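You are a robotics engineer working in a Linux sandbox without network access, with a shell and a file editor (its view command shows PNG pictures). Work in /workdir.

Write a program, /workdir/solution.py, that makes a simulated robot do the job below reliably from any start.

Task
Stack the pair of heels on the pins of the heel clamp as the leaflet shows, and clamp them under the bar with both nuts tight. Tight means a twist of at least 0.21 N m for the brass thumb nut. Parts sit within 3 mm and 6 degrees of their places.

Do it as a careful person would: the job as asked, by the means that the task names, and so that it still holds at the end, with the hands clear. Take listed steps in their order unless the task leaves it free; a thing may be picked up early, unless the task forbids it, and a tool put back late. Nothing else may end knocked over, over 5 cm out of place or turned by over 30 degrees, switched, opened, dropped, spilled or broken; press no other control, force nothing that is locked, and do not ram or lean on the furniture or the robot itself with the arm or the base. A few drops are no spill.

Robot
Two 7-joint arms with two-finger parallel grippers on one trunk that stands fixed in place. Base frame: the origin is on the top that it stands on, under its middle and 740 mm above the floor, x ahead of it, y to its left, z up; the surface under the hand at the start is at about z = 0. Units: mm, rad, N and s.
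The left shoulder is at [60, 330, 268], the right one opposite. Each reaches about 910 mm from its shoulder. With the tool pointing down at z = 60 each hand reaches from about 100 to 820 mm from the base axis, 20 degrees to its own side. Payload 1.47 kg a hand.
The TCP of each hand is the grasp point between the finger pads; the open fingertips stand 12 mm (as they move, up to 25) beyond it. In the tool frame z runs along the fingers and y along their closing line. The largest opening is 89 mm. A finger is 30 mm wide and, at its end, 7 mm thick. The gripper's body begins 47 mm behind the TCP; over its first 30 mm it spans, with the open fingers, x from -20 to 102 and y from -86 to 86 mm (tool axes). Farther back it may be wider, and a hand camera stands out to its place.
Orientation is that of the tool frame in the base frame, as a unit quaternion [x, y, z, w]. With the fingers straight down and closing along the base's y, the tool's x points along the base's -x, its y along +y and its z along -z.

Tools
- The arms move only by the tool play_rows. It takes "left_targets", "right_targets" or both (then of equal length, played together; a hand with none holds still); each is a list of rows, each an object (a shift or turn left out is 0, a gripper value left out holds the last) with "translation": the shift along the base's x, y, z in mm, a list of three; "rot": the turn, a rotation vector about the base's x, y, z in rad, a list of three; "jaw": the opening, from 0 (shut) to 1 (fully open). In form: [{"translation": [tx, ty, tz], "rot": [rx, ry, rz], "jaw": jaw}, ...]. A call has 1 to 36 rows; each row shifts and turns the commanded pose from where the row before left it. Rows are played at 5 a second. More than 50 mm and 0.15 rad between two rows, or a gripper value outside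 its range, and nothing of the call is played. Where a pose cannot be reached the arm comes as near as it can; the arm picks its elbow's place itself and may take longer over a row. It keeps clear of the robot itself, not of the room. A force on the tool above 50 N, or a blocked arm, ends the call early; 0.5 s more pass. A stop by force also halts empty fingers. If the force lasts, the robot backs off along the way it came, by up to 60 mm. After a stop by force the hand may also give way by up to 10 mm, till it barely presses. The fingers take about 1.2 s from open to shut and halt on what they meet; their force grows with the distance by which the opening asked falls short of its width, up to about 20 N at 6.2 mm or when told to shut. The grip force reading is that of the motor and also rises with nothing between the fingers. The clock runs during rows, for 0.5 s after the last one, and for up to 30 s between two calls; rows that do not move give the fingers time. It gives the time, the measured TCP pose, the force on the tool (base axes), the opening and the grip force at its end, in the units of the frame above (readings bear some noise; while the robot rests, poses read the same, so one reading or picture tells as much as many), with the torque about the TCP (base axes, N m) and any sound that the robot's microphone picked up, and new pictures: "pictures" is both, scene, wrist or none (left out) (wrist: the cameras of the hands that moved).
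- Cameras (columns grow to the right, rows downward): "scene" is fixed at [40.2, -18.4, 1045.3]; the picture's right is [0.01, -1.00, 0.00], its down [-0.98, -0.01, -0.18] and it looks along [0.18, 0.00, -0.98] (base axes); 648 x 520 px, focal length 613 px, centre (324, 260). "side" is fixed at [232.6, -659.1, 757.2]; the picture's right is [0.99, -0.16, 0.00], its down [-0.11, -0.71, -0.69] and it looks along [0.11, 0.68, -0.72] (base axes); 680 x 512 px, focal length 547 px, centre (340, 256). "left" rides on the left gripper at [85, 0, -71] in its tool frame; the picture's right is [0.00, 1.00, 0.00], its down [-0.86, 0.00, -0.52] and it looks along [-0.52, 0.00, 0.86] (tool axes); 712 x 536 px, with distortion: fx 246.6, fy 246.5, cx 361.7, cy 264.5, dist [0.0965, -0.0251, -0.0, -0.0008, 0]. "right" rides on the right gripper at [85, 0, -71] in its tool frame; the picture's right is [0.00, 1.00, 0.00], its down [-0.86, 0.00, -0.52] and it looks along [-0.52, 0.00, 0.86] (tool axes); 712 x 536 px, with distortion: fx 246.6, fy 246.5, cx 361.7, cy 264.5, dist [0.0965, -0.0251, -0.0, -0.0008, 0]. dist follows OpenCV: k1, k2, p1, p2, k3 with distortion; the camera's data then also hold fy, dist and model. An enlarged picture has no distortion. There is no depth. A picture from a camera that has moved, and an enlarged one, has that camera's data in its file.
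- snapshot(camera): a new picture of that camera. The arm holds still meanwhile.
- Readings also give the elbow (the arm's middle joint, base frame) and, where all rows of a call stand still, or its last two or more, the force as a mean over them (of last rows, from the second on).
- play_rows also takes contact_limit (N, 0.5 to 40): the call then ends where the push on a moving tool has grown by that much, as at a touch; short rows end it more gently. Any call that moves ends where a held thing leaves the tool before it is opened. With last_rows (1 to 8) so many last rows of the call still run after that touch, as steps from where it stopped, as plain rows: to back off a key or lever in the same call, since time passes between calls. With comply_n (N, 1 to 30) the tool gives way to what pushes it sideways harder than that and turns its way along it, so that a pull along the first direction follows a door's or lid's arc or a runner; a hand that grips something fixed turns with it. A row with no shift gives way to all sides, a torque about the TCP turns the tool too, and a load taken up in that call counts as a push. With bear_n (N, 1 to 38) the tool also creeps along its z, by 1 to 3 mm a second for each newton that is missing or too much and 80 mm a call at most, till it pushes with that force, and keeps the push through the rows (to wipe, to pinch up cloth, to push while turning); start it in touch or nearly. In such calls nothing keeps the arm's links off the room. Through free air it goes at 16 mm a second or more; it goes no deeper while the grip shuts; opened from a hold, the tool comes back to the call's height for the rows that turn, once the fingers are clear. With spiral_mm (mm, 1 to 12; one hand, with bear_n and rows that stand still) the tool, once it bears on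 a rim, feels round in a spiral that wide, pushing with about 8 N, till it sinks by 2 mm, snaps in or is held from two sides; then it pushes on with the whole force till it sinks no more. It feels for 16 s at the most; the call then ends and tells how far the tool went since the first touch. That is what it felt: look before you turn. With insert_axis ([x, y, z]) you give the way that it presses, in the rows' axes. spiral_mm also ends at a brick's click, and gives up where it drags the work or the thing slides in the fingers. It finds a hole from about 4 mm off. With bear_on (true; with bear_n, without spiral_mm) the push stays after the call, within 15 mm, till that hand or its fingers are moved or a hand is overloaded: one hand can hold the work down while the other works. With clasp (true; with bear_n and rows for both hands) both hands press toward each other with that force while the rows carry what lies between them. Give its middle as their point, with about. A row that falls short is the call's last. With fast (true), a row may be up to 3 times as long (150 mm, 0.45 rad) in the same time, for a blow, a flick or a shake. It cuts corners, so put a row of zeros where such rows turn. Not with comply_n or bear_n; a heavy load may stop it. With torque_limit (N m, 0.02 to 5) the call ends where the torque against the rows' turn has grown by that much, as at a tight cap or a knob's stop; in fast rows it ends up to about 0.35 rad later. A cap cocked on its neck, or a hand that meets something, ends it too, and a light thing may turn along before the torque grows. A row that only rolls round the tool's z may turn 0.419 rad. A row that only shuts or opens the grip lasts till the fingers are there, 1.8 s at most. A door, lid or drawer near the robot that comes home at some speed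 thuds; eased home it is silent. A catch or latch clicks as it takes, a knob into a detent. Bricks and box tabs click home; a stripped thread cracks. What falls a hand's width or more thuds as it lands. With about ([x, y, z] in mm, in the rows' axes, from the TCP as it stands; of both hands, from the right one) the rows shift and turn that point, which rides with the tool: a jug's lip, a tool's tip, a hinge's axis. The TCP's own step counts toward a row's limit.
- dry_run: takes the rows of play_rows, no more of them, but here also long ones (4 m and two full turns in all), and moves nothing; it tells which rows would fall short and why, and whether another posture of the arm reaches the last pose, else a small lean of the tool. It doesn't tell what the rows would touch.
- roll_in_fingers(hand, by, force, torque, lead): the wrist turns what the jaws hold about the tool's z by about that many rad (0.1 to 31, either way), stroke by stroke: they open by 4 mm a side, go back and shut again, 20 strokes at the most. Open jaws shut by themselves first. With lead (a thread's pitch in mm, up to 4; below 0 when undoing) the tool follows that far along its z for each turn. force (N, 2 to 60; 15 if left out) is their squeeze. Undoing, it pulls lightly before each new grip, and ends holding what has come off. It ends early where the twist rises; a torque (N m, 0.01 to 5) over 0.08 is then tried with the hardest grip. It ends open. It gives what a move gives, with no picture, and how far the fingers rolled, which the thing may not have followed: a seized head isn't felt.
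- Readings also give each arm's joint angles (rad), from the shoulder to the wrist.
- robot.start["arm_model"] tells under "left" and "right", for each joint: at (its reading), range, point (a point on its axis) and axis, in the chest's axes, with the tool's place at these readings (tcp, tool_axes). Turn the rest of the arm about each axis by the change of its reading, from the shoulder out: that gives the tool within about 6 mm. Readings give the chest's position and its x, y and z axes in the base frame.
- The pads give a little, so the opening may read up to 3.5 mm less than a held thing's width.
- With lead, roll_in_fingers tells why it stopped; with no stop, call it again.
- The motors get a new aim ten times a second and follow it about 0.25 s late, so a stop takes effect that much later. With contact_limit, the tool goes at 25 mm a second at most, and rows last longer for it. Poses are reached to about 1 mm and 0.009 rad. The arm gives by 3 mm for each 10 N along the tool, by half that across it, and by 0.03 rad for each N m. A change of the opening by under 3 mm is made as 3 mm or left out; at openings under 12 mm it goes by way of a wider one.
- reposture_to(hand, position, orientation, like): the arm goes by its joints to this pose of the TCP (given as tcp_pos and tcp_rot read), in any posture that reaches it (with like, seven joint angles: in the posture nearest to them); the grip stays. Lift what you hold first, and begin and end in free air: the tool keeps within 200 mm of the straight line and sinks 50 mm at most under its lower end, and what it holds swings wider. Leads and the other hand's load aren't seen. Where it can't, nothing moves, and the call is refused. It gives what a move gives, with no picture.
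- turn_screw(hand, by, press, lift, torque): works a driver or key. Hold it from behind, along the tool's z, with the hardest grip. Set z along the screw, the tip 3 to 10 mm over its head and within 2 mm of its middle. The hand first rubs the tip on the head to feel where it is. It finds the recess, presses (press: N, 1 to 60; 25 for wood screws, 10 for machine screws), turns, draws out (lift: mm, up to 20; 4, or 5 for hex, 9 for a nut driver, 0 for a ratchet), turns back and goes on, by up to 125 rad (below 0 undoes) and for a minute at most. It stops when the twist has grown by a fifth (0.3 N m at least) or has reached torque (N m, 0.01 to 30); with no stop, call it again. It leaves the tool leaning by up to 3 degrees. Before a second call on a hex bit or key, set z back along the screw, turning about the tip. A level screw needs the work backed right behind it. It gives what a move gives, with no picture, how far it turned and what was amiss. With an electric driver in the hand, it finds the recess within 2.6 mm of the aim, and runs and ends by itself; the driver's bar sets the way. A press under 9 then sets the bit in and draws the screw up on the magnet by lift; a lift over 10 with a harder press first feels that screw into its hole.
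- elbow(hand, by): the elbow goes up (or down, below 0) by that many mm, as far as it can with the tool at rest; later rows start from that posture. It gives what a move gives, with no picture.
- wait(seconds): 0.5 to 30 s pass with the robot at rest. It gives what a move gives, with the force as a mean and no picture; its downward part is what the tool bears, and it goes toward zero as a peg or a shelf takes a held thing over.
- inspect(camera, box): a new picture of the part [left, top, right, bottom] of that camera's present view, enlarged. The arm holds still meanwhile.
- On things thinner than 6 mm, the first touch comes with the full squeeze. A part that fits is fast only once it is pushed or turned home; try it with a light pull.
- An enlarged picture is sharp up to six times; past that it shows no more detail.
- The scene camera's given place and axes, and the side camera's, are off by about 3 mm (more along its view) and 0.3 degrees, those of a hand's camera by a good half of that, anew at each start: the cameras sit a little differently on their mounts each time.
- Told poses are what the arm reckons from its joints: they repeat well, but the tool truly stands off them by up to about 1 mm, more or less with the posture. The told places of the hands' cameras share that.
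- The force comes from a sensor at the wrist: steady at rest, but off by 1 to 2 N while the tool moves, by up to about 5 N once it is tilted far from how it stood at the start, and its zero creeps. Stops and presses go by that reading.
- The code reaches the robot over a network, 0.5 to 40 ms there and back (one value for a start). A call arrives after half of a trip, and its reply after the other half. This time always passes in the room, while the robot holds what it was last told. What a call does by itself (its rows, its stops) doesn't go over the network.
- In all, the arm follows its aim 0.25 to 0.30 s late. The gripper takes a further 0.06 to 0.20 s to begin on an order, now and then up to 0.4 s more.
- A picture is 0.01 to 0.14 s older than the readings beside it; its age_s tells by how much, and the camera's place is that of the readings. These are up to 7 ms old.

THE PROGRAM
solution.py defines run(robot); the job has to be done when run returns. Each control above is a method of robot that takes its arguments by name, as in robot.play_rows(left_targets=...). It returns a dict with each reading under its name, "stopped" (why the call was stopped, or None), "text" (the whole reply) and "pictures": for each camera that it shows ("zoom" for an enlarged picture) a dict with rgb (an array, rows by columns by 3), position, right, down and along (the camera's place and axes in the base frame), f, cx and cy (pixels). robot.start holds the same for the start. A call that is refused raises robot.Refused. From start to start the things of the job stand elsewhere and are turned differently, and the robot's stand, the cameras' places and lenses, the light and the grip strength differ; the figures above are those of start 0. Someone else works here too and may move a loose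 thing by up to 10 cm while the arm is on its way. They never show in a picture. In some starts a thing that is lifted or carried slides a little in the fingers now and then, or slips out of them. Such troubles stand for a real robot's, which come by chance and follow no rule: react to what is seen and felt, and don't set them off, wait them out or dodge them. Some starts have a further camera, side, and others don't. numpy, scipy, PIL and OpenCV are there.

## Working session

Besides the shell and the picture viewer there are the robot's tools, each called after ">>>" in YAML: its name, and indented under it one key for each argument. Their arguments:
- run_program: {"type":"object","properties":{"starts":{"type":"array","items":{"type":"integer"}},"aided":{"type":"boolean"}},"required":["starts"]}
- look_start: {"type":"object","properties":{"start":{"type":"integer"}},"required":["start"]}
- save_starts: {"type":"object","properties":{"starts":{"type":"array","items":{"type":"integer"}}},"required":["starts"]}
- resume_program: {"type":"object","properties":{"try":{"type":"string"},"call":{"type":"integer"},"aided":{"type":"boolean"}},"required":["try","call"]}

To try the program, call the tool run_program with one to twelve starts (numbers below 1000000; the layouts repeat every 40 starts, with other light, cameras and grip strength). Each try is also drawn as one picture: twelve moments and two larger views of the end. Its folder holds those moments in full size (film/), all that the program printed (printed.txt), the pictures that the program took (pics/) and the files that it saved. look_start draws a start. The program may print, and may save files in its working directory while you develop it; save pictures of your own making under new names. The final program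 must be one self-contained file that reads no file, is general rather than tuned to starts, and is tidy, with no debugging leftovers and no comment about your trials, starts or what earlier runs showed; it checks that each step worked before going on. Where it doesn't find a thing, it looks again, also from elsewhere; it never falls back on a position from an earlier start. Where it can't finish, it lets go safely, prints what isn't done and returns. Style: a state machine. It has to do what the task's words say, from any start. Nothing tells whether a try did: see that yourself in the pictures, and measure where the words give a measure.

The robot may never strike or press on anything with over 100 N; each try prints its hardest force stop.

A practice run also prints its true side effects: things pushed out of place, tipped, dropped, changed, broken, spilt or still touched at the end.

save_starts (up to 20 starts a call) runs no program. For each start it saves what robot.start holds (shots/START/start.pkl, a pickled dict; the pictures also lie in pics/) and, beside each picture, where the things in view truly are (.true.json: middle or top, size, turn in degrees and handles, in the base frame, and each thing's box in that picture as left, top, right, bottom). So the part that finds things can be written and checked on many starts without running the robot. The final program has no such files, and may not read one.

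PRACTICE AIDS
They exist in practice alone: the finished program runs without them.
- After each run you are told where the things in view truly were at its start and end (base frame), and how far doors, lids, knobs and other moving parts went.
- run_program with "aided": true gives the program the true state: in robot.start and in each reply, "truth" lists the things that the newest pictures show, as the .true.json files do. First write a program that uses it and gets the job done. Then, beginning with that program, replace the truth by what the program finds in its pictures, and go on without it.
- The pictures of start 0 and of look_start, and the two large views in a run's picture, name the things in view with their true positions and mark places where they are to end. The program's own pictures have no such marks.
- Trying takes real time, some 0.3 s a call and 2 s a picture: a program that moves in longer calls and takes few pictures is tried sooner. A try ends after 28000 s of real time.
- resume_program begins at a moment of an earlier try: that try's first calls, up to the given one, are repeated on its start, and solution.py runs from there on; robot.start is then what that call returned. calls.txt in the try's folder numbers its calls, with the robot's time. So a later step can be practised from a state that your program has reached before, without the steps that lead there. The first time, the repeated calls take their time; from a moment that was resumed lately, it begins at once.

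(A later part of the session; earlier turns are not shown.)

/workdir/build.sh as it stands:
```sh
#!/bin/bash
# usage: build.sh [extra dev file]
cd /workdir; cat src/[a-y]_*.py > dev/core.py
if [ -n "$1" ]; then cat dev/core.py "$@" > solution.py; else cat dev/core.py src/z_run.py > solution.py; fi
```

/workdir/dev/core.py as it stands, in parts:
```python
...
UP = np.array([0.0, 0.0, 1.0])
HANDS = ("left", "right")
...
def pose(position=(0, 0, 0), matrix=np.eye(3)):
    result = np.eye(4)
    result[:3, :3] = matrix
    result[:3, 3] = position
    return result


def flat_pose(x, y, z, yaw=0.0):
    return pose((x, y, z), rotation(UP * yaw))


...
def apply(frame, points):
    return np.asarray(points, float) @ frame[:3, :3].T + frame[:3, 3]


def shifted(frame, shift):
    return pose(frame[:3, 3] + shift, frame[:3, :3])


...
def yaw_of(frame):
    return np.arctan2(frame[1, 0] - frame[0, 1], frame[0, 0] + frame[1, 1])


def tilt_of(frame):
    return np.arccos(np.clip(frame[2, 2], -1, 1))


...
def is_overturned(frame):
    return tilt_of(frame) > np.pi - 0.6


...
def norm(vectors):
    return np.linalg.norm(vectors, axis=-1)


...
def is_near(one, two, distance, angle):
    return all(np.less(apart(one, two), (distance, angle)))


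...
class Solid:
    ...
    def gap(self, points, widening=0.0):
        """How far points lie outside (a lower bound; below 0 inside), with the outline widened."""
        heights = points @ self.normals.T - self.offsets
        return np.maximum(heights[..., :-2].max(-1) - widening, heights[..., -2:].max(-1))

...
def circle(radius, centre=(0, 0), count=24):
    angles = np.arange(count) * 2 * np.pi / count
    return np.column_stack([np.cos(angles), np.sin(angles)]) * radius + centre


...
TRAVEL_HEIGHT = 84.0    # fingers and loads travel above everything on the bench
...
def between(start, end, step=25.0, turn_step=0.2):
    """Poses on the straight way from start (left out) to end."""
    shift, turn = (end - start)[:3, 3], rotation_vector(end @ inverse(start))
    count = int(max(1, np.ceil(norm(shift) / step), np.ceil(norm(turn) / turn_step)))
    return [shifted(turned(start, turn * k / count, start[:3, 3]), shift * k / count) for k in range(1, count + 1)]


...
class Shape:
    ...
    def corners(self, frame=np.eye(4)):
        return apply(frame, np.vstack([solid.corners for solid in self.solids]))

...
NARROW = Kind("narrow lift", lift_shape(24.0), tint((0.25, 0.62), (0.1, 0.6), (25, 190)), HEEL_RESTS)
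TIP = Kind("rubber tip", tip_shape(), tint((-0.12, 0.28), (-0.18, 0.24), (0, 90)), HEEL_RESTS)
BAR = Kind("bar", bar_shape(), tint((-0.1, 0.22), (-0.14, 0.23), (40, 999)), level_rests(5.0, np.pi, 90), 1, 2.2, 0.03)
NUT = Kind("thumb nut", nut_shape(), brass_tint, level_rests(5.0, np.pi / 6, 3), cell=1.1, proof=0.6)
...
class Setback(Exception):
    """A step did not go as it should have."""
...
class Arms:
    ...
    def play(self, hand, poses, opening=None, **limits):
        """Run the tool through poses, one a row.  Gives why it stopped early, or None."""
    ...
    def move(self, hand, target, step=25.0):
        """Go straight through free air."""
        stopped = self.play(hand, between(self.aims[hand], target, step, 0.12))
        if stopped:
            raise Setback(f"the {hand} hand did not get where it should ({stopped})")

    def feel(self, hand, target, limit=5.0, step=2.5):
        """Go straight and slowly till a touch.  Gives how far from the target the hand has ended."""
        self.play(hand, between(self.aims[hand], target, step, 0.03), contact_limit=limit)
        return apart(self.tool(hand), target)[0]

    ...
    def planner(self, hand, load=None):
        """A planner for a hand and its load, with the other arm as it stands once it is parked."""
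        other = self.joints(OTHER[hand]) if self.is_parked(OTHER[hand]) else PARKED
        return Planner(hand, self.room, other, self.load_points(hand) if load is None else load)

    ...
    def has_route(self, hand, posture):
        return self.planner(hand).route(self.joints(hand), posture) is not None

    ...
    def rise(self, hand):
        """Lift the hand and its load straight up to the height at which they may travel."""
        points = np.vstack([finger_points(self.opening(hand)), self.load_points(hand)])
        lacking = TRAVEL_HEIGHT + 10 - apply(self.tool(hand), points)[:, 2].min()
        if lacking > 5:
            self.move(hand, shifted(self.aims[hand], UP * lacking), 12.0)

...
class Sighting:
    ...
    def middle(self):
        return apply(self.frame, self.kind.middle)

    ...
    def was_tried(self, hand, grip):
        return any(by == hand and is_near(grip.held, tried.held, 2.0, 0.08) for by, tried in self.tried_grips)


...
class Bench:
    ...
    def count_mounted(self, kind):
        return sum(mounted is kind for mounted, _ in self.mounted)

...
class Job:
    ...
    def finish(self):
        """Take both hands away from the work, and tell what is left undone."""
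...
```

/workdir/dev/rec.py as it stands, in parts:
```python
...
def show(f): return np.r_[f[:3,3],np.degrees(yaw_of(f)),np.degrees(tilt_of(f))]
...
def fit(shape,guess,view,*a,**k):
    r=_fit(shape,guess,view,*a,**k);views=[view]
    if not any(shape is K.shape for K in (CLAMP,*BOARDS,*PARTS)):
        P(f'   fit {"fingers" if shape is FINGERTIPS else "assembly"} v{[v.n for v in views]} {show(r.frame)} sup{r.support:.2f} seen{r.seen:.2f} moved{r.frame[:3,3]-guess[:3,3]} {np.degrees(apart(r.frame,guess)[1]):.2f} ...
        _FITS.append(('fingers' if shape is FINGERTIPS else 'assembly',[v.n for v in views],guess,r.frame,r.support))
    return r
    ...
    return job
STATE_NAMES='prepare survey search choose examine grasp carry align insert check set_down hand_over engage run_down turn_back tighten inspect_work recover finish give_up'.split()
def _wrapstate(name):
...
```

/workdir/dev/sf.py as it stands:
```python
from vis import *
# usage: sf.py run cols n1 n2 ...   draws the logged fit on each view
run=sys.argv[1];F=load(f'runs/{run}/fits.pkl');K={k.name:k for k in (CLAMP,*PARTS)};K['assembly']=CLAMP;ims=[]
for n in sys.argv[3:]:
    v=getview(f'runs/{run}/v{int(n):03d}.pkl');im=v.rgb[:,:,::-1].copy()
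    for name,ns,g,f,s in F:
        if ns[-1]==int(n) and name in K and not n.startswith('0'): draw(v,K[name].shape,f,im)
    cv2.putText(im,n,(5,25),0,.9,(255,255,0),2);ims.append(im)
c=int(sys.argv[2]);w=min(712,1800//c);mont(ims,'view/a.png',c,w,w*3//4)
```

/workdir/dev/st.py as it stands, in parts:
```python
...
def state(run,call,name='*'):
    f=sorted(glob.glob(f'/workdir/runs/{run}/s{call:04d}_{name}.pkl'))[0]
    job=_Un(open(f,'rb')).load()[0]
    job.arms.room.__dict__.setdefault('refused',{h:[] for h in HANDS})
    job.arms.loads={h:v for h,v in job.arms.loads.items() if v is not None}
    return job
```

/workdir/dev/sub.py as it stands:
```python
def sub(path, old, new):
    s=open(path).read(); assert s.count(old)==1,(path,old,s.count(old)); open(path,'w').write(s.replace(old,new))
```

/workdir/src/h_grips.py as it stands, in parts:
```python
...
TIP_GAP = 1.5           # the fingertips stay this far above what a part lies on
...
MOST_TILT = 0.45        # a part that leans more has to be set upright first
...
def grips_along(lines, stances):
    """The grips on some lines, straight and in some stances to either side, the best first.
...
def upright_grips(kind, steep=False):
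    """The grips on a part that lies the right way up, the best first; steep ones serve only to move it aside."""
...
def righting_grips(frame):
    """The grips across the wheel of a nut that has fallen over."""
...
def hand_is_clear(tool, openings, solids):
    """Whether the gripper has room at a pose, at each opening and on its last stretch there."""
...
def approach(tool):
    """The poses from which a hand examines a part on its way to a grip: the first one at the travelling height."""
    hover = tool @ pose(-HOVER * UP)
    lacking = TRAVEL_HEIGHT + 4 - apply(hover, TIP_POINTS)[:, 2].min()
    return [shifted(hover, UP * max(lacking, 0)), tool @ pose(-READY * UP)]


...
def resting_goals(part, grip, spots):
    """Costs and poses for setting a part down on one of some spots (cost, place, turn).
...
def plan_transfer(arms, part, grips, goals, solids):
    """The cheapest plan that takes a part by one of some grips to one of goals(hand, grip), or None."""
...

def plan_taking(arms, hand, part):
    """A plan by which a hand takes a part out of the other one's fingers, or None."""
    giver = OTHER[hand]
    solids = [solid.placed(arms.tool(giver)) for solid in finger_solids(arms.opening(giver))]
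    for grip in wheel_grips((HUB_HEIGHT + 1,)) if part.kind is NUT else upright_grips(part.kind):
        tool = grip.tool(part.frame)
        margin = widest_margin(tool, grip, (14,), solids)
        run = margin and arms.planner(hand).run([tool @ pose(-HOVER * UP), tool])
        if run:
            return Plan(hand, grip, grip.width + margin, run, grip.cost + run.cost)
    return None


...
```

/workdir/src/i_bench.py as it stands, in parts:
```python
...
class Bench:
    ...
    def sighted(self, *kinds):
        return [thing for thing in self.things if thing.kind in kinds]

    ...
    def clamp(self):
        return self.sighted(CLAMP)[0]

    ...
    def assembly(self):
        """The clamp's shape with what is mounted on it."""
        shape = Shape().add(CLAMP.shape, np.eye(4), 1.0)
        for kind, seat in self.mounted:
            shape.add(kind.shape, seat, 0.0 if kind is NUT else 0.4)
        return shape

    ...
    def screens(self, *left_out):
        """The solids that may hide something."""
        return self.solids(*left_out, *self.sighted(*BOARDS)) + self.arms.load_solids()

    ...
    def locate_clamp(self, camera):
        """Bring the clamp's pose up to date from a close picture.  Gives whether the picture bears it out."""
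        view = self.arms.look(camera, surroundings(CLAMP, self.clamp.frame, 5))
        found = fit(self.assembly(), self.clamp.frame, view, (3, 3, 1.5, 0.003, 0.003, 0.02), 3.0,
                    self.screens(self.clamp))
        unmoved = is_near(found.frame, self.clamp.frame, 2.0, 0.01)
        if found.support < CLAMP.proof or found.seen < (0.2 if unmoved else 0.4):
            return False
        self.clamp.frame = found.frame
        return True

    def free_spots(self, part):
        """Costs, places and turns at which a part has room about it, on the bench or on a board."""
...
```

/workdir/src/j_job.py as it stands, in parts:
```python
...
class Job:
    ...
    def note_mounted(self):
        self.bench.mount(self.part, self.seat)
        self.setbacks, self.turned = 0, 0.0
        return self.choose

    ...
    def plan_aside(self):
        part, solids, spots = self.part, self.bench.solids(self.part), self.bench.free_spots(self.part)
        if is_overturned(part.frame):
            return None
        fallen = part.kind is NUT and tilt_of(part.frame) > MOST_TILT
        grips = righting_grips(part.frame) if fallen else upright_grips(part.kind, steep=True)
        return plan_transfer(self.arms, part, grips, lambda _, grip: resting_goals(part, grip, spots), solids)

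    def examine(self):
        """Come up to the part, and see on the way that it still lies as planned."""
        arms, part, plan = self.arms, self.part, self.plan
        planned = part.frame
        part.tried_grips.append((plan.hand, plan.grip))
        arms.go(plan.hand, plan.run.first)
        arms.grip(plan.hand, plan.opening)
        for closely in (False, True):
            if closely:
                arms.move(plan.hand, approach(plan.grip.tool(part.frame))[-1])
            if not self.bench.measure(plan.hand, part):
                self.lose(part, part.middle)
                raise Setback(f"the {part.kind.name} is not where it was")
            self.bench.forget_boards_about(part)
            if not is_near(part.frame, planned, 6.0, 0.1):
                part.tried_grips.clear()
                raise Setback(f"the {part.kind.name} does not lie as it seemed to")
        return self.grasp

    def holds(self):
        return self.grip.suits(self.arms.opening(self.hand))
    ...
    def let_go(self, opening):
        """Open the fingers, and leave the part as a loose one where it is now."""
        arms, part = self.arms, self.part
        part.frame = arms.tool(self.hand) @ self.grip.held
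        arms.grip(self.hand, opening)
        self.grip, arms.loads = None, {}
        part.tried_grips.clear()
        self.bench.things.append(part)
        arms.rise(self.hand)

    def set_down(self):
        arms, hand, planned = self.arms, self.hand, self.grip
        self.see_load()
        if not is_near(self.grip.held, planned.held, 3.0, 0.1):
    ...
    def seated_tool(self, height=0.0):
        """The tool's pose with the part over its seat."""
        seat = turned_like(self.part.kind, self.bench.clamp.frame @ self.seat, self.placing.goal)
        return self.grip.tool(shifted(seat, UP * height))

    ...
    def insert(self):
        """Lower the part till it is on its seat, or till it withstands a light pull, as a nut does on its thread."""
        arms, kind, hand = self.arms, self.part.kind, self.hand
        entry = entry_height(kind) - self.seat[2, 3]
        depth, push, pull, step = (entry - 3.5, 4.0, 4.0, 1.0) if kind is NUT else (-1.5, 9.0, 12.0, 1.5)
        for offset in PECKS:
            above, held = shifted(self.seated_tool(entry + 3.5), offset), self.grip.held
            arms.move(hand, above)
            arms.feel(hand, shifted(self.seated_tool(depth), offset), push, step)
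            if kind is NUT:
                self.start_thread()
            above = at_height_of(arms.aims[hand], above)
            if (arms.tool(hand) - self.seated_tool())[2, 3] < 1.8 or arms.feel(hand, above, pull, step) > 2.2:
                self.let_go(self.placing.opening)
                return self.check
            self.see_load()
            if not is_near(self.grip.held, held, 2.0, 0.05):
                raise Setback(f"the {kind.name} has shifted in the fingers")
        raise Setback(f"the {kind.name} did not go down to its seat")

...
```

```bash
cd /workdir; python3 dev/sf.py 034_start275 2 076 077 075 068; cat dev/t50.py; cat src/c_arm.py | sed -n 1,296p
```

```text
from st import *
J=state('032_start264',294,'choose');A=J.arms;B=J.bench
for t in B.things: print(t.kind.name,show(t.frame))
part=B.sighted(TIP)[-1];print(part.failed_grips)
solids=B.solids(part)
for grip,hand in itertools.product(overturned_grips(TIP),HANDS):
    tool=grip.tool(part.frame);m=widest_margin(tool,grip,(14,10,7),solids)
    run=m and A.planner(hand).run([*approach(tool),tool,*departure(TIP,grip,tool)],None if A.is_parked(hand) else A.joints(hand))
    pl=run and plan_placing(A,hand,TIP,grip,meeting_goals(hand,grip),solids,run.last)
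    print(hand,round(grip.cost,1),round(grip.width),m,bool(run),len(meeting_goals(hand,grip)),bool(pl),pl and A.has_route(hand,run.first))


# --------------------------------------------------------------------------- the arms

# The left arm is the mirror image of the right one, so one chain serves both.
MIRROR = {"left": np.array([1.0, -1.0, 1.0]), "right": np.ones(3)}
SHOULDER = np.array([60.0, -330.0, 268.0])
LINKS = np.array([(0, 0, 0), (0, 0, 0), (0, 0, 0), (52.5, 0, 293), (-77.5, 0, 342.5), (0, 0, 0), (-76, 0, 97)])
FLANGE_TO_TCP = 150.0
FLANGE_TO_TOOL = np.diag([-1.0, -1.0, 1.0])
JOINT_LOW = np.array([-3.054, -2.024, -3.054, -0.052, -3.054, -1.658, -3.054]) + 0.06
JOINT_HIGH = np.array([3.054, 2.059, 3.054, 3.159, 3.054, 3.106, 3.054]) - 0.06

# Capsules, with the margins that the robot itself keeps: link (7 is the tool), one end, the other end, radius.
ARM_CAPSULES = (
    (0, (10, -1, -268), (17, -1, -200), 61), (0, (13, -6, -188), (4, 0, -63), 56),
    (0, (-80, -20, -235), (-80, 20, -235), 22), (1, (5, -11, -4), (-8, 55, 8), 54),
    (2, (0, 78, 0), (0, 78, 110), 48), (2, (0, 0, 110), (0, 78, 110), 49), (2, (0, 0, 110), (0, 0, 215), 46),
    (3, (0, 0, 215), (52, 0, 293), 47), (3, (52, -10, 293), (52, 28, 293), 48),
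    (4, (0, -66, 0), (-77, -66, 85), 46), (4, (-77, -66, 85), (-77, 0, 85), 46), (4, (-77, 0, 85), (-77, 0, 180), 45),
    (5, (0, 0, -165), (0, -62, -85), 38), (5, (0, -62, -85), (0, -62, 0), 38),
    (6, (0, -20, 0), (0, 25, 0), 40), (6, (0, 0, 0), (-76, 0, 0), 40), (6, (-76, 0, -25), (-76, 0, 97), 42),
    (7, (0, -20, -140), (0, -20, -80), 37), (7, (0, 20, -140), (0, 20, -80), 37),
    (7, (-27, 0, -103), (-27, 0, -88), 37), (7, (93, -6, -80), (93, 6, -80), 20),
    (7, (35, 0, -120), (85, 0, -85), 8), (7, (0, -74, -63), (0, 74, -63), 18), (7, (0, -42, 7), (0, 42, 7), 21),
)
TRUNK_CAPSULES = (((0, 0, 0), (0, 0, 42), 52), ((-120, 13, 97), (64, 13, 97), 17), ((-120, -13, 97), (64, -13, 97), 17),
                  ((0, 0, 105), (-220, 0, 950), 27), ((-230, -60, 1000), (-230, 60, 1000), 110))
CAPSULE_LINK, CAPSULE_A, CAPSULE_B, CAPSULE_R = (np.array(column) for column in zip(*ARM_CAPSULES))
TRUNK_A, TRUNK_B, TRUNK_R = (np.array(column, float) for column in zip(*TRUNK_CAPSULES))
SELF_PAIRS = np.nonzero(CAPSULE_LINK[None] - CAPSULE_LINK[:, None] >= np.where(CAPSULE_LINK < 4, 4, 3))
TIP_POINTS = box_points((-15, -52, 0), (15, 52, 25))    # about the fingertips at any opening
LEAST_GAP = 8.0
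TRAVEL_HEIGHT = 84.0    # fingers and loads travel above everything on the bench


def joint_turn(angles, joint):
    """Rotation matrices of a joint: the even ones turn about z, the odd ones about y."""
    i, j = (2, 0) if joint % 2 else (0, 1)
    matrices = np.tile(np.eye(3), np.shape(angles) + (1, 1))
    matrices[..., i, i] = matrices[..., j, j] = np.cos(angles)
    matrices[..., j, i] = np.sin(angles)
    matrices[..., i, j] = -np.sin(angles)
    return matrices


def link_frames(joints):
    """Origins and axes of the right arm's base, its links 1 to 6 and its tool."""
    joints = np.asarray(joints, float)
    origins = [np.broadcast_to(SHOULDER, joints.shape[:-1] + (3,))]
    axes = [np.broadcast_to(np.eye(3), joints.shape[:-1] + (3, 3))]
    for joint, link in enumerate(LINKS):
        origins.append(origins[-1] + axes[-1] @ link)
        axes.append(axes[-1] @ joint_turn(joints[..., joint], joint))
    origins[7] = origins[7] + FLANGE_TO_TCP * axes[7][..., 2]
    axes[7] = axes[7] @ FLANGE_TO_TOOL
    return np.stack(origins, -2), np.stack(axes, -3)


def mirrored(hand, frame):
    signs = np.r_[MIRROR[hand], 1.0]
    return frame * np.outer(signs, signs)


def tool_pose(hand, joints):
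    origins, axes = link_frames(joints)
    return mirrored(hand, pose(origins[7], axes[7]))


def arm_capsules(hand, joints):
    origins, axes = link_frames(joints)
    origins, axes = origins[..., CAPSULE_LINK, :], axes[..., CAPSULE_LINK, :, :]
    return [(origins + (axes @ ends[..., None])[..., 0]) * MIRROR[hand] for ends in (CAPSULE_A, CAPSULE_B)]


def postures(hand, tool):
    """The elbow-up postures that reach a tool pose, sampled over the last joint's angle."""
    tool = mirrored(hand, tool)
    q7, bend, flip = (grid.ravel() for grid in np.meshgrid(np.arange(-2.99, 2.99, 0.006), (1, -1), (1, -1)))
    wrist_axes = tool[:3, :3] @ FLANGE_TO_TOOL @ joint_turn(-q7, 6)
    reach = tool[:3, 3] - FLANGE_TO_TCP * tool[:3, 2] - wrist_axes @ LINKS[6] - SHOULDER
    line, upper, fore = unit(reach), norm(LINKS[3]), norm(LINKS[4])
    with np.errstate(invalid="ignore", divide="ignore"):
        q4 = (np.arccos((norm(reach) ** 2 - upper ** 2 - fore ** 2) / (2 * upper * fore))
              + np.arctan2(LINKS[3, 0], LINKS[3, 2]) - np.arctan2(LINKS[4, 0], LINKS[4, 2]))
        in_plane = LINKS[3] + joint_turn(q4, 3) @ LINKS[4]
        slope = np.arctan2(in_plane[:, 0], in_plane[:, 2])
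        # The arm's plane swivels about the line to the wrist till the forearm is square to joint 6.
        share = (line * wrist_axes[:, :, 1]).sum(1)
        across = wrist_axes[:, :, 1] - share[:, None] * line
        cosine = -share / norm(across) / np.tan(q4 - slope)
        sine = bend * np.sqrt(1 - cosine ** 2)
        square = cosine[:, None] * unit(across) + sine[:, None] * np.cross(line, unit(across))
        y3 = np.cross(line, square)
        z3 = np.cos(slope)[:, None] * line - np.sin(slope)[:, None] * square
        upper_axes = np.stack([np.cross(y3, z3), y3, z3], -1)
        rest = np.swapaxes(upper_axes @ joint_turn(q4, 3), 1, 2) @ wrist_axes
        joints = np.column_stack([
            np.arctan2(flip * z3[:, 1], flip * z3[:, 0]), flip * np.arccos(np.clip(z3[:, 2], -1, 1)),
            np.arctan2(flip * y3[:, 2], -flip * upper_axes[:, 2, 0]), q4,
            np.arctan2(-rest[:, 0, 1], rest[:, 1, 1]), np.arctan2(-rest[:, 2, 0], rest[:, 2, 2]), q7])
        elbow_up = ((upper_axes @ LINKS[3])[:, 2] > 70) & (np.abs(y3[:, 2]) < 0.62)
        return joints[elbow_up & in_range(joints)]


def in_range(joints):
    return ((joints > JOINT_LOW) & (joints < JOINT_HIGH)).all(-1)


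def awkwardness(joints):
    """A cost that favours an upright arm plane and joints far from their ends."""
    swivel = link_frames(joints)[1][..., 3, 2, 1]
    room = np.minimum(joints - JOINT_LOW, JOINT_HIGH - joints)
    return (4 * swivel ** 2 + 0.25 * joints[..., 2] ** 2 + 0.1 * np.abs(joints[..., 4])
            + 6 * (np.maximum(0.35 - room, 0) ** 2).sum(-1) + 3 * np.maximum(0.8 - joints[..., 3], 0))


def follow(hand, joints, tool):
    """The postures that reach a nearby tool pose by the least change from the given ones."""
    tool = mirrored(hand, tool)
    joints = np.array(joints, float)
    for _ in range(4):
        origins, axes = link_frames(joints)
        spins = np.stack([axes[:, joint + 1, :, 1 if joint % 2 else 2] for joint in range(7)], 1)
        jacobian = np.concatenate([np.cross(spins, origins[:, 7:] - origins[:, 1:]) / 300, spins], 2)
        turn = Rotation.from_matrix(tool[:3, :3] @ np.swapaxes(axes[:, 7], 1, 2)).as_rotvec()
        error = np.column_stack([(tool[:3, 3] - origins[:, 7]) / 300, turn])
        square = np.swapaxes(jacobian, 1, 2) @ jacobian + 1e-4 * np.eye(6)
        joints += (jacobian @ np.linalg.solve(square, error[..., None]))[..., 0]
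    return joints, norm(error) < 0.003


def between(start, end, step=25.0, turn_step=0.2):
    """Poses on the straight way from start (left out) to end."""
    shift, turn = (end - start)[:3, 3], rotation_vector(end @ inverse(start))
    count = int(max(1, np.ceil(norm(shift) / step), np.ceil(norm(turn) / turn_step)))
    return [shifted(turned(start, turn * k / count, start[:3, 3]), shift * k / count) for k in range(1, count + 1)]


@dataclass
class Room:
    """What the arms have to keep clear of."""
    low: np.ndarray = field(default_factory=lambda: np.array([-330.0, -900.0, 28.0]))
    high: np.ndarray = field(default_factory=lambda: np.array([565.0, 540.0, 900.0]))
    solids: list = field(default_factory=list)
    refused: dict = field(default_factory=lambda: {hand: [] for hand in HANDS})     # postures, by hand

    def take_in(self, points, margin):
        """Widen the room to the left, to places that are known to be free."""
        self.high[1] = max(self.high[1], points[:, 1].max() + margin)


@dataclass
class Run:
    """A way of running through some poses: its cost and its first and last postures."""
    cost: float
    first: np.ndarray
    last: np.ndarray


def crowding(gaps):
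    return np.maximum(30 - gaps, 0) / 15 + 99 * (gaps < LEAST_GAP)


class Planner:
    """Postures and routes for one arm, with the other arm at rest."""

    def __init__(self, hand, room, other_joints, load=np.zeros((0, 3))):
        """load: points of what the hand holds, in the tool frame."""
        self.hand, self.room = hand, room
        ends = arm_capsules(OTHER[hand], other_joints)
        self.fixed = (np.vstack([ends[0], TRUNK_A]), np.vstack([ends[1], TRUNK_B]),
                      np.r_[CAPSULE_R + np.where(CAPSULE_LINK < 2, 0, 20), TRUNK_R + 3])
        self.load = load

    def clearance(self, joints, travelling=False):
        """The least gap to the robot itself and to the room, for each posture."""
        a, b = arm_capsules(self.hand, joints)
        i, j = SELF_PAIRS
        gaps = [(segment_distance(a[:, i], b[:, i], a[:, j], b[:, j]) - CAPSULE_R[i] - CAPSULE_R[j]).min(1)]
        moving = CAPSULE_LINK > 1
        a_moving, b_moving, radii = a[:, moving], b[:, moving], CAPSULE_R[moving]
        to_fixed = segment_distance(a_moving[:, :, None], b_moving[:, :, None], *self.fixed[:2])
        gaps.append((to_fixed - radii[:, None] - self.fixed[2]).min((1, 2)))
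        body = slice(None, None if travelling else -1)
        points = np.concatenate([a_moving[:, body], b_moving[:, body], (a_moving + b_moving)[:, body] / 2], 1)
        radii = np.tile(radii[body], 3)
        inside = np.minimum(points - self.room.low, self.room.high - points).min(2)
        gaps.append((inside - radii).min(1) + 8)
        gaps += [(solid.gap(points) - radii).min(1) for solid in self.room.solids]
        gaps += [100 * np.abs(joints - posture).max(1) for posture in self.room.refused[self.hand]]
        origins, axes = link_frames(joints)
        carried = np.vstack([TIP_POINTS, self.load])
        carried = ((carried * MIRROR[self.hand]) @ np.swapaxes(axes[:, 7], 1, 2) + origins[:, 7:]) * MIRROR[self.hand]
        if travelling:
            gaps.append(carried[..., 2].min(1) - TRAVEL_HEIGHT + 8)
            gaps += [solid.gap(carried).min(1) for solid in self.room.solids]
        if len(self.load):
            own, load = CAPSULE_LINK < 4, carried[:, len(TIP_POINTS):, None]
            gaps.append((segment_distance(load, load, a[:, None, own], b[:, None, own]) - CAPSULE_R[own]).min((1, 2)))
            gaps.append((segment_distance(load, load, *self.fixed[:2]) - self.fixed[2]).min((1, 2)))
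        return np.min(gaps, 0)

    def runs(self, poses, near=None):
        """The best ways of running through poses, each a small step from the one before.

        Gives their costs, their postures at each pose, and their least gaps up to each pose."""
        joints = postures(self.hand, poses[0])
        costs = awkwardness(joints)
        if near is not None:
            costs = costs + 0.15 * np.abs(joints - near).max(1) + 0.02 * np.abs(joints - near).sum(1)
        order = np.argsort(costs)
        kept = order[np.sort(np.unique(np.round(joints[order] / 0.3), axis=0, return_index=True)[1])][:60]
        if not len(kept):
            return costs, np.zeros((0, len(poses), 7)), np.zeros((0, len(poses)))
        gaps = self.clearance(joints[kept])
        best = np.argsort(costs[kept] + crowding(gaps))[:10]
        ways, gaps = [joints[kept][best]], [gaps[best]]
        for step in poses[1:]:
            joints, reached = follow(self.hand, ways[-1], step) if gaps[-1].max() >= LEAST_GAP else (ways[-1], False)
            ways.append(joints)
            fine = reached & in_range(joints)
            gaps.append(np.where(fine, np.minimum(gaps[-1], self.clearance(joints) if fine.any() else 0), 0))
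        return costs[kept][best], np.stack(ways, 1), np.stack(gaps, 1)

    def run(self, poses, near=None):
        """The best way through poses in straight lines, or None where there is none."""
        steps = poses[:1] + [step for one, two in zip(poses, poses[1:]) for step in between(one, two, 35, 0.25)]
        costs, ways, gaps = self.runs(steps, near)
        if not (gaps[:, -1] >= LEAST_GAP).any():
            return None
        costs = costs + crowding(gaps[:, -1])
        return Run(costs.min(), ways[costs.argmin(), 0], ways[costs.argmin(), -1])

    def is_free(self, start, end, least):
        """Whether the straight way in joint space is clear; least(posture) gives the gap needed."""
        joints = np.linspace(start, end, int(np.abs(end - start).max() / 0.05) + 2)
        return bool((self.clearance(joints, travelling=True) >= least(joints)).all())

    def route(self, start, goal):
        """Postures through which the arm gets from start to goal, or None."""
        ends = np.array([start, goal])
        end_gaps = self.clearance(ends, travelling=True)
        if end_gaps[1] < 0:
            return None

        def least(joints):
            away = np.abs(joints[:, None] - ends).max(2)
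            return np.minimum((np.minimum(end_gaps, 9) - 2 + 25 * np.maximum(away - 0.25, 0)).min(1), 18)

        if self.is_free(start, goal, least):
            return [goal]
        random = np.random.default_rng(0)
        trees = [[(start, None)], [(goal, None)]]
        for attempt in range(500):
            spread = np.array([0.5, 0.3, 0.3, 0.4, 0.5, 0.4, 1.0]) * (0.3 + attempt / 200)
            via = start + (goal - start) * random.uniform(0, 1, 7) ** random.choice([0.3, 1, 3])
            via = np.clip(via + spread * random.normal(size=7), JOINT_LOW, JOINT_HIGH)
            if self.clearance(via[None], travelling=True)[0] < 22:
                continue
            nearest = [min(tree, key=lambda node: norm(node[0] - via)) for tree in trees]
            joined = [self.is_free(node[0], via, least) for node in nearest]
            if all(joined):
                way = ancestors(nearest[0])[::-1] + [via] + ancestors(nearest[1])
                return self.tightened(way, least)[1:]
            for tree, node, free in zip(trees, nearest, joined):
                if free:
                    tree.append((via, node))
        return None

    def tightened(self, way, least):
        """A route with needless postures dropped and the others drawn toward their neighbours."""
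        k = 1
        while k < len(way) - 1:
            if self.is_free(way[k - 1], way[k + 1], least):
                del way[k]
                continue
            for joint, share in itertools.product(range(7), (1.0, 0.5)):
                via = way[k].copy()
                via[joint] += share * ((way[k - 1][joint] + way[k + 1][joint]) / 2 - via[joint])
                if self.is_free(way[k - 1], via, least) and self.is_free(via, way[k + 1], least):
                    way[k] = via
            k += 1
        return way

    def legs(self, start, end):
        """A straight way in joint space, cut so that the tool runs fairly straight on each leg."""
        path = link_frames(np.linspace(start, end, 15))[0][:, 7]
        bulge = segment_distance(path, path, path[0], path[-1]).max()
        if bulge < 110 and path[:, 2].min() > min(path[0, 2], path[-1, 2]) - 25:
            return [end]
        return self.legs(start, (start + end) / 2) + self.legs((start + end) / 2, end)


def ancestors(node):
    return [] if node is None else [node[0]] + ancestors(node[1])
```

View /workdir/view/a.png

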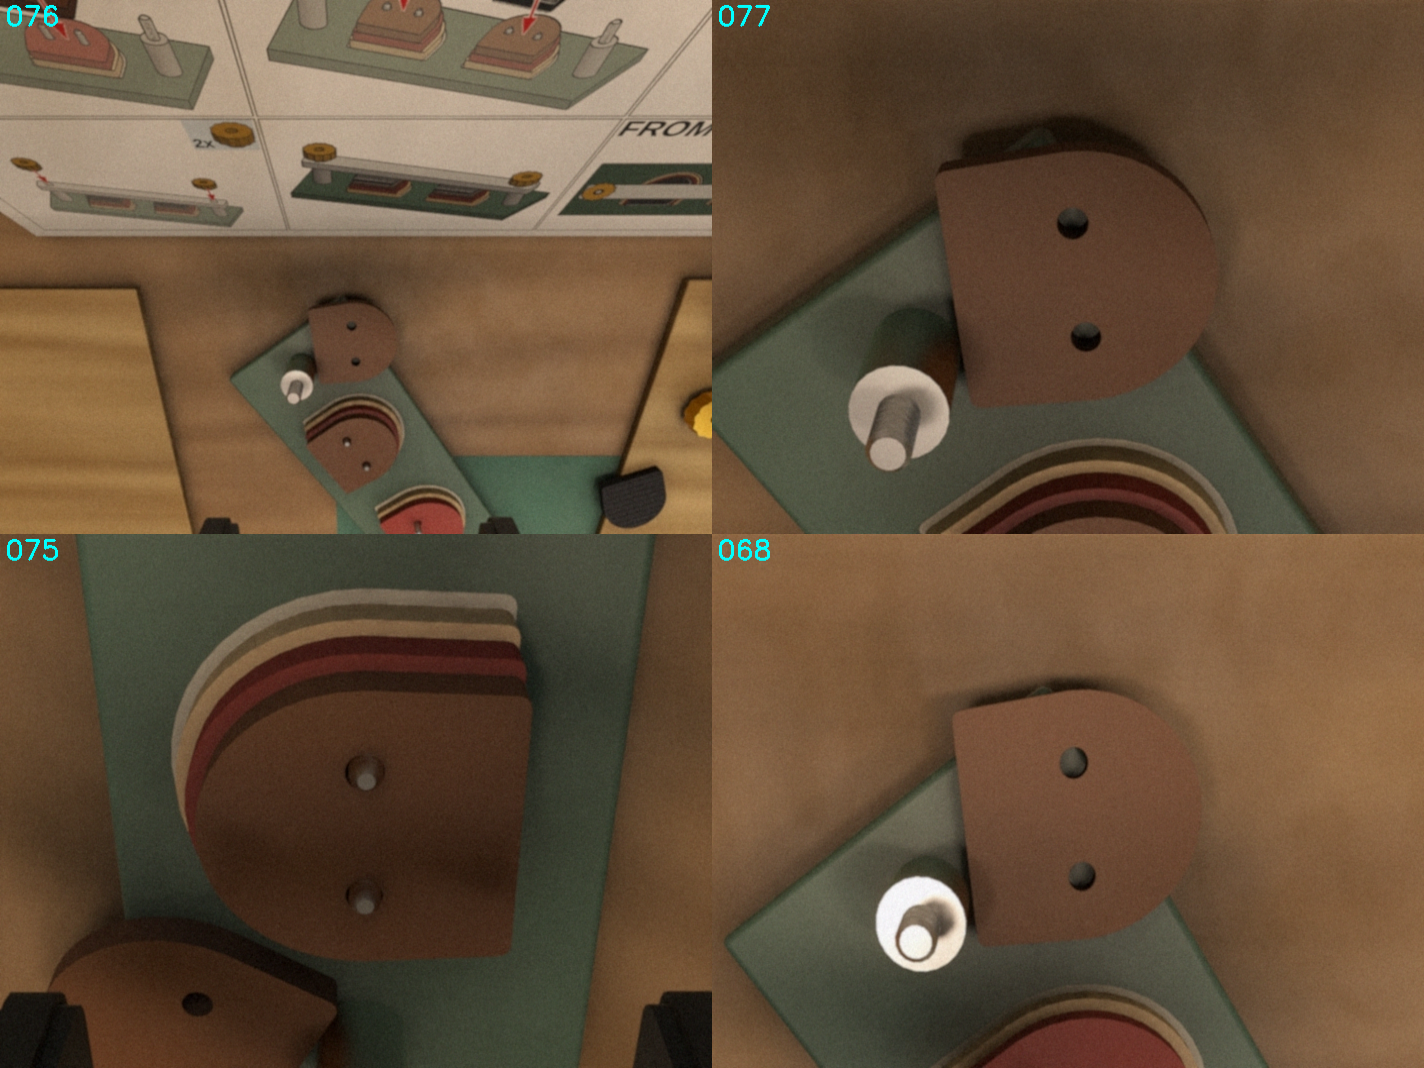

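```bash
cd /workdir; cp -r src /tmp/src_034; cat dev/resume.py; cd dev && python3 - <<'EOF'
from sub import sub
sub('../src/i_bench.py','''        found = fit(self.assembly(), self.clamp.frame, view, (3, 3, 1.5, 0.003, 0.003, 0.02), 3.0,
                    self.screens(self.clamp))
        unmoved = is_near(found.frame, self.clamp.frame, 2.0, 0.01)
''','''        standing = flat_pose(*self.clamp.frame[:2, 3], 0, yaw_of(self.clamp.frame))
        found = fit(self.assembly(), standing, view, (3, 3, 0.7, 0.003, 0.003, 0.02), 3.0, self.screens(self.clamp))
        unmoved = is_near(found.frame, standing, 2.0, 0.012)
''')
sub('../src/j_job.py','''            if (arms.tool(hand) - self.seated_tool())[2, 3] < 1.8 or arms.feel(hand, above, pull, step) > 2.2:
''','''            lacking = (arms.tool(hand) - self.seated_tool())[2, 3]
            if lacking < 1.6 + entry / 15 or arms.feel(hand, above, pull, step) > 2.2:
''')
sub('../src/h_grips.py','''def plan_taking(arms, hand, part):''','''@dataclass
class Drag(Plan):
    """How a hand whose fingers have no room about a part presses on its top and draws it away by a shift."""
    shift: np.ndarray


def open_ways(part, spots, solids):
    """The shifts by which a part can slide, first those that gain most room and lead toward a free spot."""
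    outline = apply(part.frame, part.kind.shape.edges[:, 0] * (1, 1, 0) + UP * part.kind.middle[2])
    shifts = np.c_[circle(35.0), np.zeros(24)]
    paths = outline + np.linspace(0, shifts, 8)[:, :, None]
    room = np.min([solid.gap(paths).min(2) for solid in solids if solid.corners[:, 2].max() > part.middle[2] - 2], 0)
    costs = np.min([cost + norm(part.middle + shifts - spot) / 10 for cost, spot, _ in spots], 0, initial=99.0)
    costs -= np.minimum(room[-1], 30.0)
    return [shifts[k] for k in np.argsort(costs) if room[:, k].min() > min(room[0, k], 0) - 1.5]


def plan_drag(arms, part, shifts, solids):
    """A plan by which shut fingers draw a part away by one of some shifts, or None."""
    top = part.kind.shape.corners(part.frame)[:, 2].max()
    lines = [(part.middle, heading, 0.0, 0.0, top - TIP_GAP) for heading in np.arange(8) * np.pi / 4]
    grips = [replace(grip, held=grip.held @ part.frame) for grip in grips_along(lines, ((0.4, 0, 1.0),))]
    for shift, grip, hand in itertools.product(shifts, grips, sorted(HANDS, key=arms.is_parked)):
        tool = grip.tool(part.frame)
        stroke = [tool, *between(tool, shifted(tool, shift), 12.0)]
        if part.was_tried(hand, grip) or not all(hand_is_clear(step, (0.0,), solids) for step in stroke):
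            continue
        run = arms.planner(hand).run([*approach(tool), tool, stroke[-1], shifted(stroke[-1], UP * TRAVEL_HEIGHT)])
        if run is not None and arms.has_route(hand, run.first):
            return Drag(hand, grip, 0.0, run, grip.cost + run.cost, shift)
    return None


def plan_taking(arms, hand, part):''')
sub('../src/j_job.py','''        part, solids, spots = self.part, self.bench.solids(self.part), self.bench.free_spots(self.part)
        if is_overturned(part.frame):
            return None
        fallen = part.kind is NUT and tilt_of(part.frame) > MOST_TILT
        grips = righting_grips(part.frame) if fallen else upright_grips(part.kind, steep=True)
        return plan_transfer(self.arms, part, grips, lambda _, grip: resting_goals(part, grip, spots), solids)
''','''        arms, part = self.arms, self.part
        solids, spots = self.bench.solids(part), self.bench.free_spots(part)
        if is_overturned(part.frame):
            grips = []
        elif part.kind is NUT and tilt_of(part.frame) > MOST_TILT:
            grips = righting_grips(part.frame)
        else:
            grips = upright_grips(part.kind, steep=True)
        return (plan_transfer(arms, part, grips, lambda _, grip: resting_goals(part, grip, spots), solids)
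                or plan_drag(arms, part, open_ways(part, spots, solids + arms.room.solids)[:4], solids))
''')
sub('../src/j_job.py','''        return self.grasp

''','''        return self.draw_out if isinstance(plan, Drag) else self.grasp

    def draw_out(self):
        """Press lightly on a part that is hemmed in, and slide it into the open."""
        arms, part, hand, shift = self.arms, self.part, self.hand, self.plan.shift
        tool = self.plan.grip.tool(part.frame)
        arms.move(hand, tool @ pose(-8 * UP))
        if arms.feel(hand, shifted(tool, -UP * 20), 3.0) < 2:
            raise Setback(f"the fingers did not meet the {part.kind.name}")
        arms.play(hand, between(arms.aims[hand], shifted(arms.aims[hand], shift), 2.5), bear_n=4.0)
        arms.rise(hand)
        part.frame = shifted(part.frame, shift)
        self.setbacks += 1
        return self.check

''')
sub('rec.py',"examine grasp carry","examine draw_out grasp carry")
EOF
cd ..; ./build.sh dev/rec.py src/z_run.py; cat > dev/t56.py <<'EOF'
from st import *
J=state('034_start275',186,'choose');A=J.arms;B=J.bench
for t in B.things: print(t.kind.name,show(t.frame))
J.part=part=B.sighted(NARROW)[0];print(len(B.sighted(NARROW)))
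if len(B.sighted(NARROW))>1: J.note_mounted() if False else None
t=time.time();spots=B.free_spots(part);print(np.round(open_ways(part,spots,B.solids(part)+A.room.solids)))
p=J.plan_aside();print(type(p),p.hand,p.shift,show(p.grip.tool(part.frame)),p.cost,time.time()-t)
EOF
cd dev; python3 t56.py
```

```text
# usage: resume.py RUN CALL [script]  -> builds solution.py that restores the Job saved at that call
import sys,glob,base64,subprocess
run,call=sys.argv[1],int(sys.argv[2])
f=sorted(glob.glob(f'/workdir/runs/{run}/s{call:04d}_*.pkl'),key=lambda p:__import__('os').path.getmtime(p))[-1];state=f.split(f's{call:04d}_')[1][:-4]
body=open(sys.argv[3]).read() if len(sys.argv)>3 else f"def main(job): job.prepare=job.{state}; job.run()\n"
open('/tmp/res.py','w').write(f"\n\n{body}\n\ndef run(robot):\n    job=restore(robot,{base64.b64encode(open(f,'rb').read())!r})\n    main(job)\n")
subprocess.run(['/workdir/build.sh','dev/rec.py','/tmp/res.py']);
t=[l for l in open(f'/workdir/runs/{run}/log.txt') if l.startswith(f'== {state} c{call} ')][-1].split()[3][1:]
print(f,state,'calls at that time:',[l.strip() for l in open(f'/workdir/runs/{run}/calls.txt') if l.split()[1]==t])
board [ 293.47 -580.57    0.24    0.12    0.1 ]
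rubber tip [  67.75 -520.51    0.04   31.52    0.1 ]
rubber tip [ 265.21 -518.42    8.11  112.64    0.08]
bar [ 363.31 -637.16    8.84  167.17    0.4 ]
clamp [ 286.07 -335.92    0.29 -145.2     0.08]
board [293.72 -91.65   0.31   0.19   0.13]
thumb nut [ 402.54 -542.38   10.1     0.24    1.11]
thumb nut [ 342.66 -542.21   10.34    0.06    0.51]
narrow lift [ 389.3  -308.64   14.25 -173.49    0.69]
1
[[ 18. -30.   0.]
 [  9. -34.   0.]
 [ 25. -25.   0.]
 [ -0. -35.   0.]
 [ 30. -18.   0.]
 [ 34.  -9.   0.]
 [ 34.   9.   0.]
 [ -9. -34.   0.]
 [ 35.   0.   0.]]
<class 'core.Drag'> right [ 17.5  -30.31   0.  ] [ 389.45 -309.6    46.81  143.13  180.  ] 0.8491395488198331 3.3701822757720947
```

```bash
cd /workdir; cat > dev/p_drag.py <<'EOF'
def main(job):
    def steps(state,until):
        while state is not None and not until(state):
            try: state=state()
            except Setback as e:
                print('Setback',e);job.setbacks+=1;state=job.recover
                if job.setbacks>6: return
    steps(job.choose,lambda s:job.bench.count_mounted(NARROW)==2)
    for kind in (TIP,TIP,NUT,BAR):
        part=job.part=job.bench.sighted(kind)[0];solids=job.bench.solids(part);before=part.frame
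        job.plan=plan_drag(job.arms,part,open_ways(part,job.bench.free_spots(part),solids+job.arms.room.solids)[:4],solids)
        if job.plan is None: print(kind.name,'no plan');continue
        job.setbacks=0
        steps(job.examine,lambda s:s==job.choose)
        print(kind.name,job.plan.shift,show(before),show(part.frame))
        if part in job.bench.things: job.bench.things.remove(part);job.bench.things.append(part)
    job.finish()
EOF
python3 dev/resume.py 034_start275 186 dev/p_drag.py
```

```text
/workdir/runs/034_start275/s0186_search.pkl search calls at that time: ['203 294.9 s play_rows']
```

```bash
cd /workdir; sed -i 's/steps(job.choose,lambda s:job.bench/steps(job.search,lambda s:job.bench/' dev/p_drag.py; python3 dev/resume.py 034_start275 186 dev/p_drag.py; sed -n 200,207p runs/034_start275/calls.txt
```

```text
/workdir/runs/034_start275/s0186_search.pkl search calls at that time: ['203 294.9 s play_rows']
200 288.3 s play_rows
201 291.2 s play_rows
202 293.2 s play_rows
203 294.9 s play_rows
204 295.0 s inspect
205 302.0 s reposture_to
206 302.0 s inspect
207 303.4 s inspect
```

>>> resume_program:
  try: "034_start275"
  call: 203

```text
start 275: the program ran to its end; ended at 435 s after 92 calls; force stops 0; side effects: none; picture: runs/035_start275/film.png
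truly, at the start (base frame, mm): heel clamp middle [286.0, -336.0, 32.0], turned -145.0 degrees; wide heel lift middle [181.0, -157.0, 12.0], turned -125.0 degrees; wide heel lift middle [366.0, -12.0, 12.0], turned -97.0 degrees; medium heel lift middle [381.0, -136.0, 12.0], turned -95.0 degrees; medium heel lift middle [293.0, -44.0, 12.0], turned -98.0 degrees; narrow heel lift middle [292.0, -136.0, 12.0], turned -87.0 degrees; narrow heel lift middle [219.0, -52.0, 12.0], turned 167.0 degrees; rubber heel tip middle [67.0, -520.0, 4.0], turned 31.0 degrees; rubber heel tip middle [265.0, -518.0, 12.0], turned 112.0 degrees; clamp bar middle [363.0, -637.0, 13.0], turned 167.0 degrees; brass thumb nut middle [341.0, -543.0, 17.0], turned -90.0 degrees; brass thumb nut middle [401.0, -543.0, 17.0], turned -90.0 degrees; heel leaflet middle [543.0, -340.0, 133.0], turned -90.0 degrees; lift board middle [293.0, -90.0, 4.0], turned -90.0 degrees; clamp parts board middle [293.0, -580.0, 4.0], turned -90.0 degrees
truly, at the end (base frame, mm): heel clamp middle [286.0, -336.0, 32.0], turned -145.0 degrees; wide heel lift middle [251.0, -364.0, 18.0], turned -145.0 degrees; wide heel lift middle [324.0, -314.0, 18.0], turned -145.0 degrees; medium heel lift middle [251.0, -363.0, 26.0], turned -146.0 degrees; medium heel lift middle [324.0, -313.0, 26.0], turned -145.0 degrees; narrow heel lift middle [323.0, -311.0, 34.0], turned -145.0 degrees; narrow heel lift middle [250.0, -362.0, 34.0], turned 35.0 degrees; rubber heel tip middle [73.0, -522.0, 4.0], turned 31.0 degrees; rubber heel tip middle [249.0, -531.0, 12.0], turned 113.0 degrees; clamp bar middle [362.0, -639.0, 13.0], turned 168.0 degrees; brass thumb nut middle [339.0, -545.0, 17.0], turned -89.0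 degrees; brass thumb nut middle [391.0, -579.0, 17.0], turned -89.0 degrees; heel leaflet middle [543.0, -340.0, 133.0], turned -90.0 degrees
Setback the narrow lift is not where it was let go
Setback the rubber tip is not where it was let go
rubber tip [33.81 -9.06  0.  ] [  67.75 -520.51    0.04   31.52    0.1 ] [ 101.59 -528.43    0.19   31.56    0.57]
Setback the rubber tip is not where it was let go
rubber tip [-30.31 -17.5    0.  ] [ 265.21 -518.42    8.11  112.64    0.08] [ 234.59 -535.36    8.03  112.63    0.31]
thumb nut [ -9.06 -33.81   0.  ] [ 402.54 -542.38   10.1     0.24    1.11] [ 391.53 -578.37    8.63    0.99    0.39]
Setback the bar does not lie as it seemed to
bar [-33.81   9.06   0.  ] [ 363.31 -637.16    8.84  167.17    0.4 ] [ 361.93 -640.57    7.63  167.67    6.52]
Not done: 2 x rubber tip, 1 x bar, 2 x thumb nut.
```

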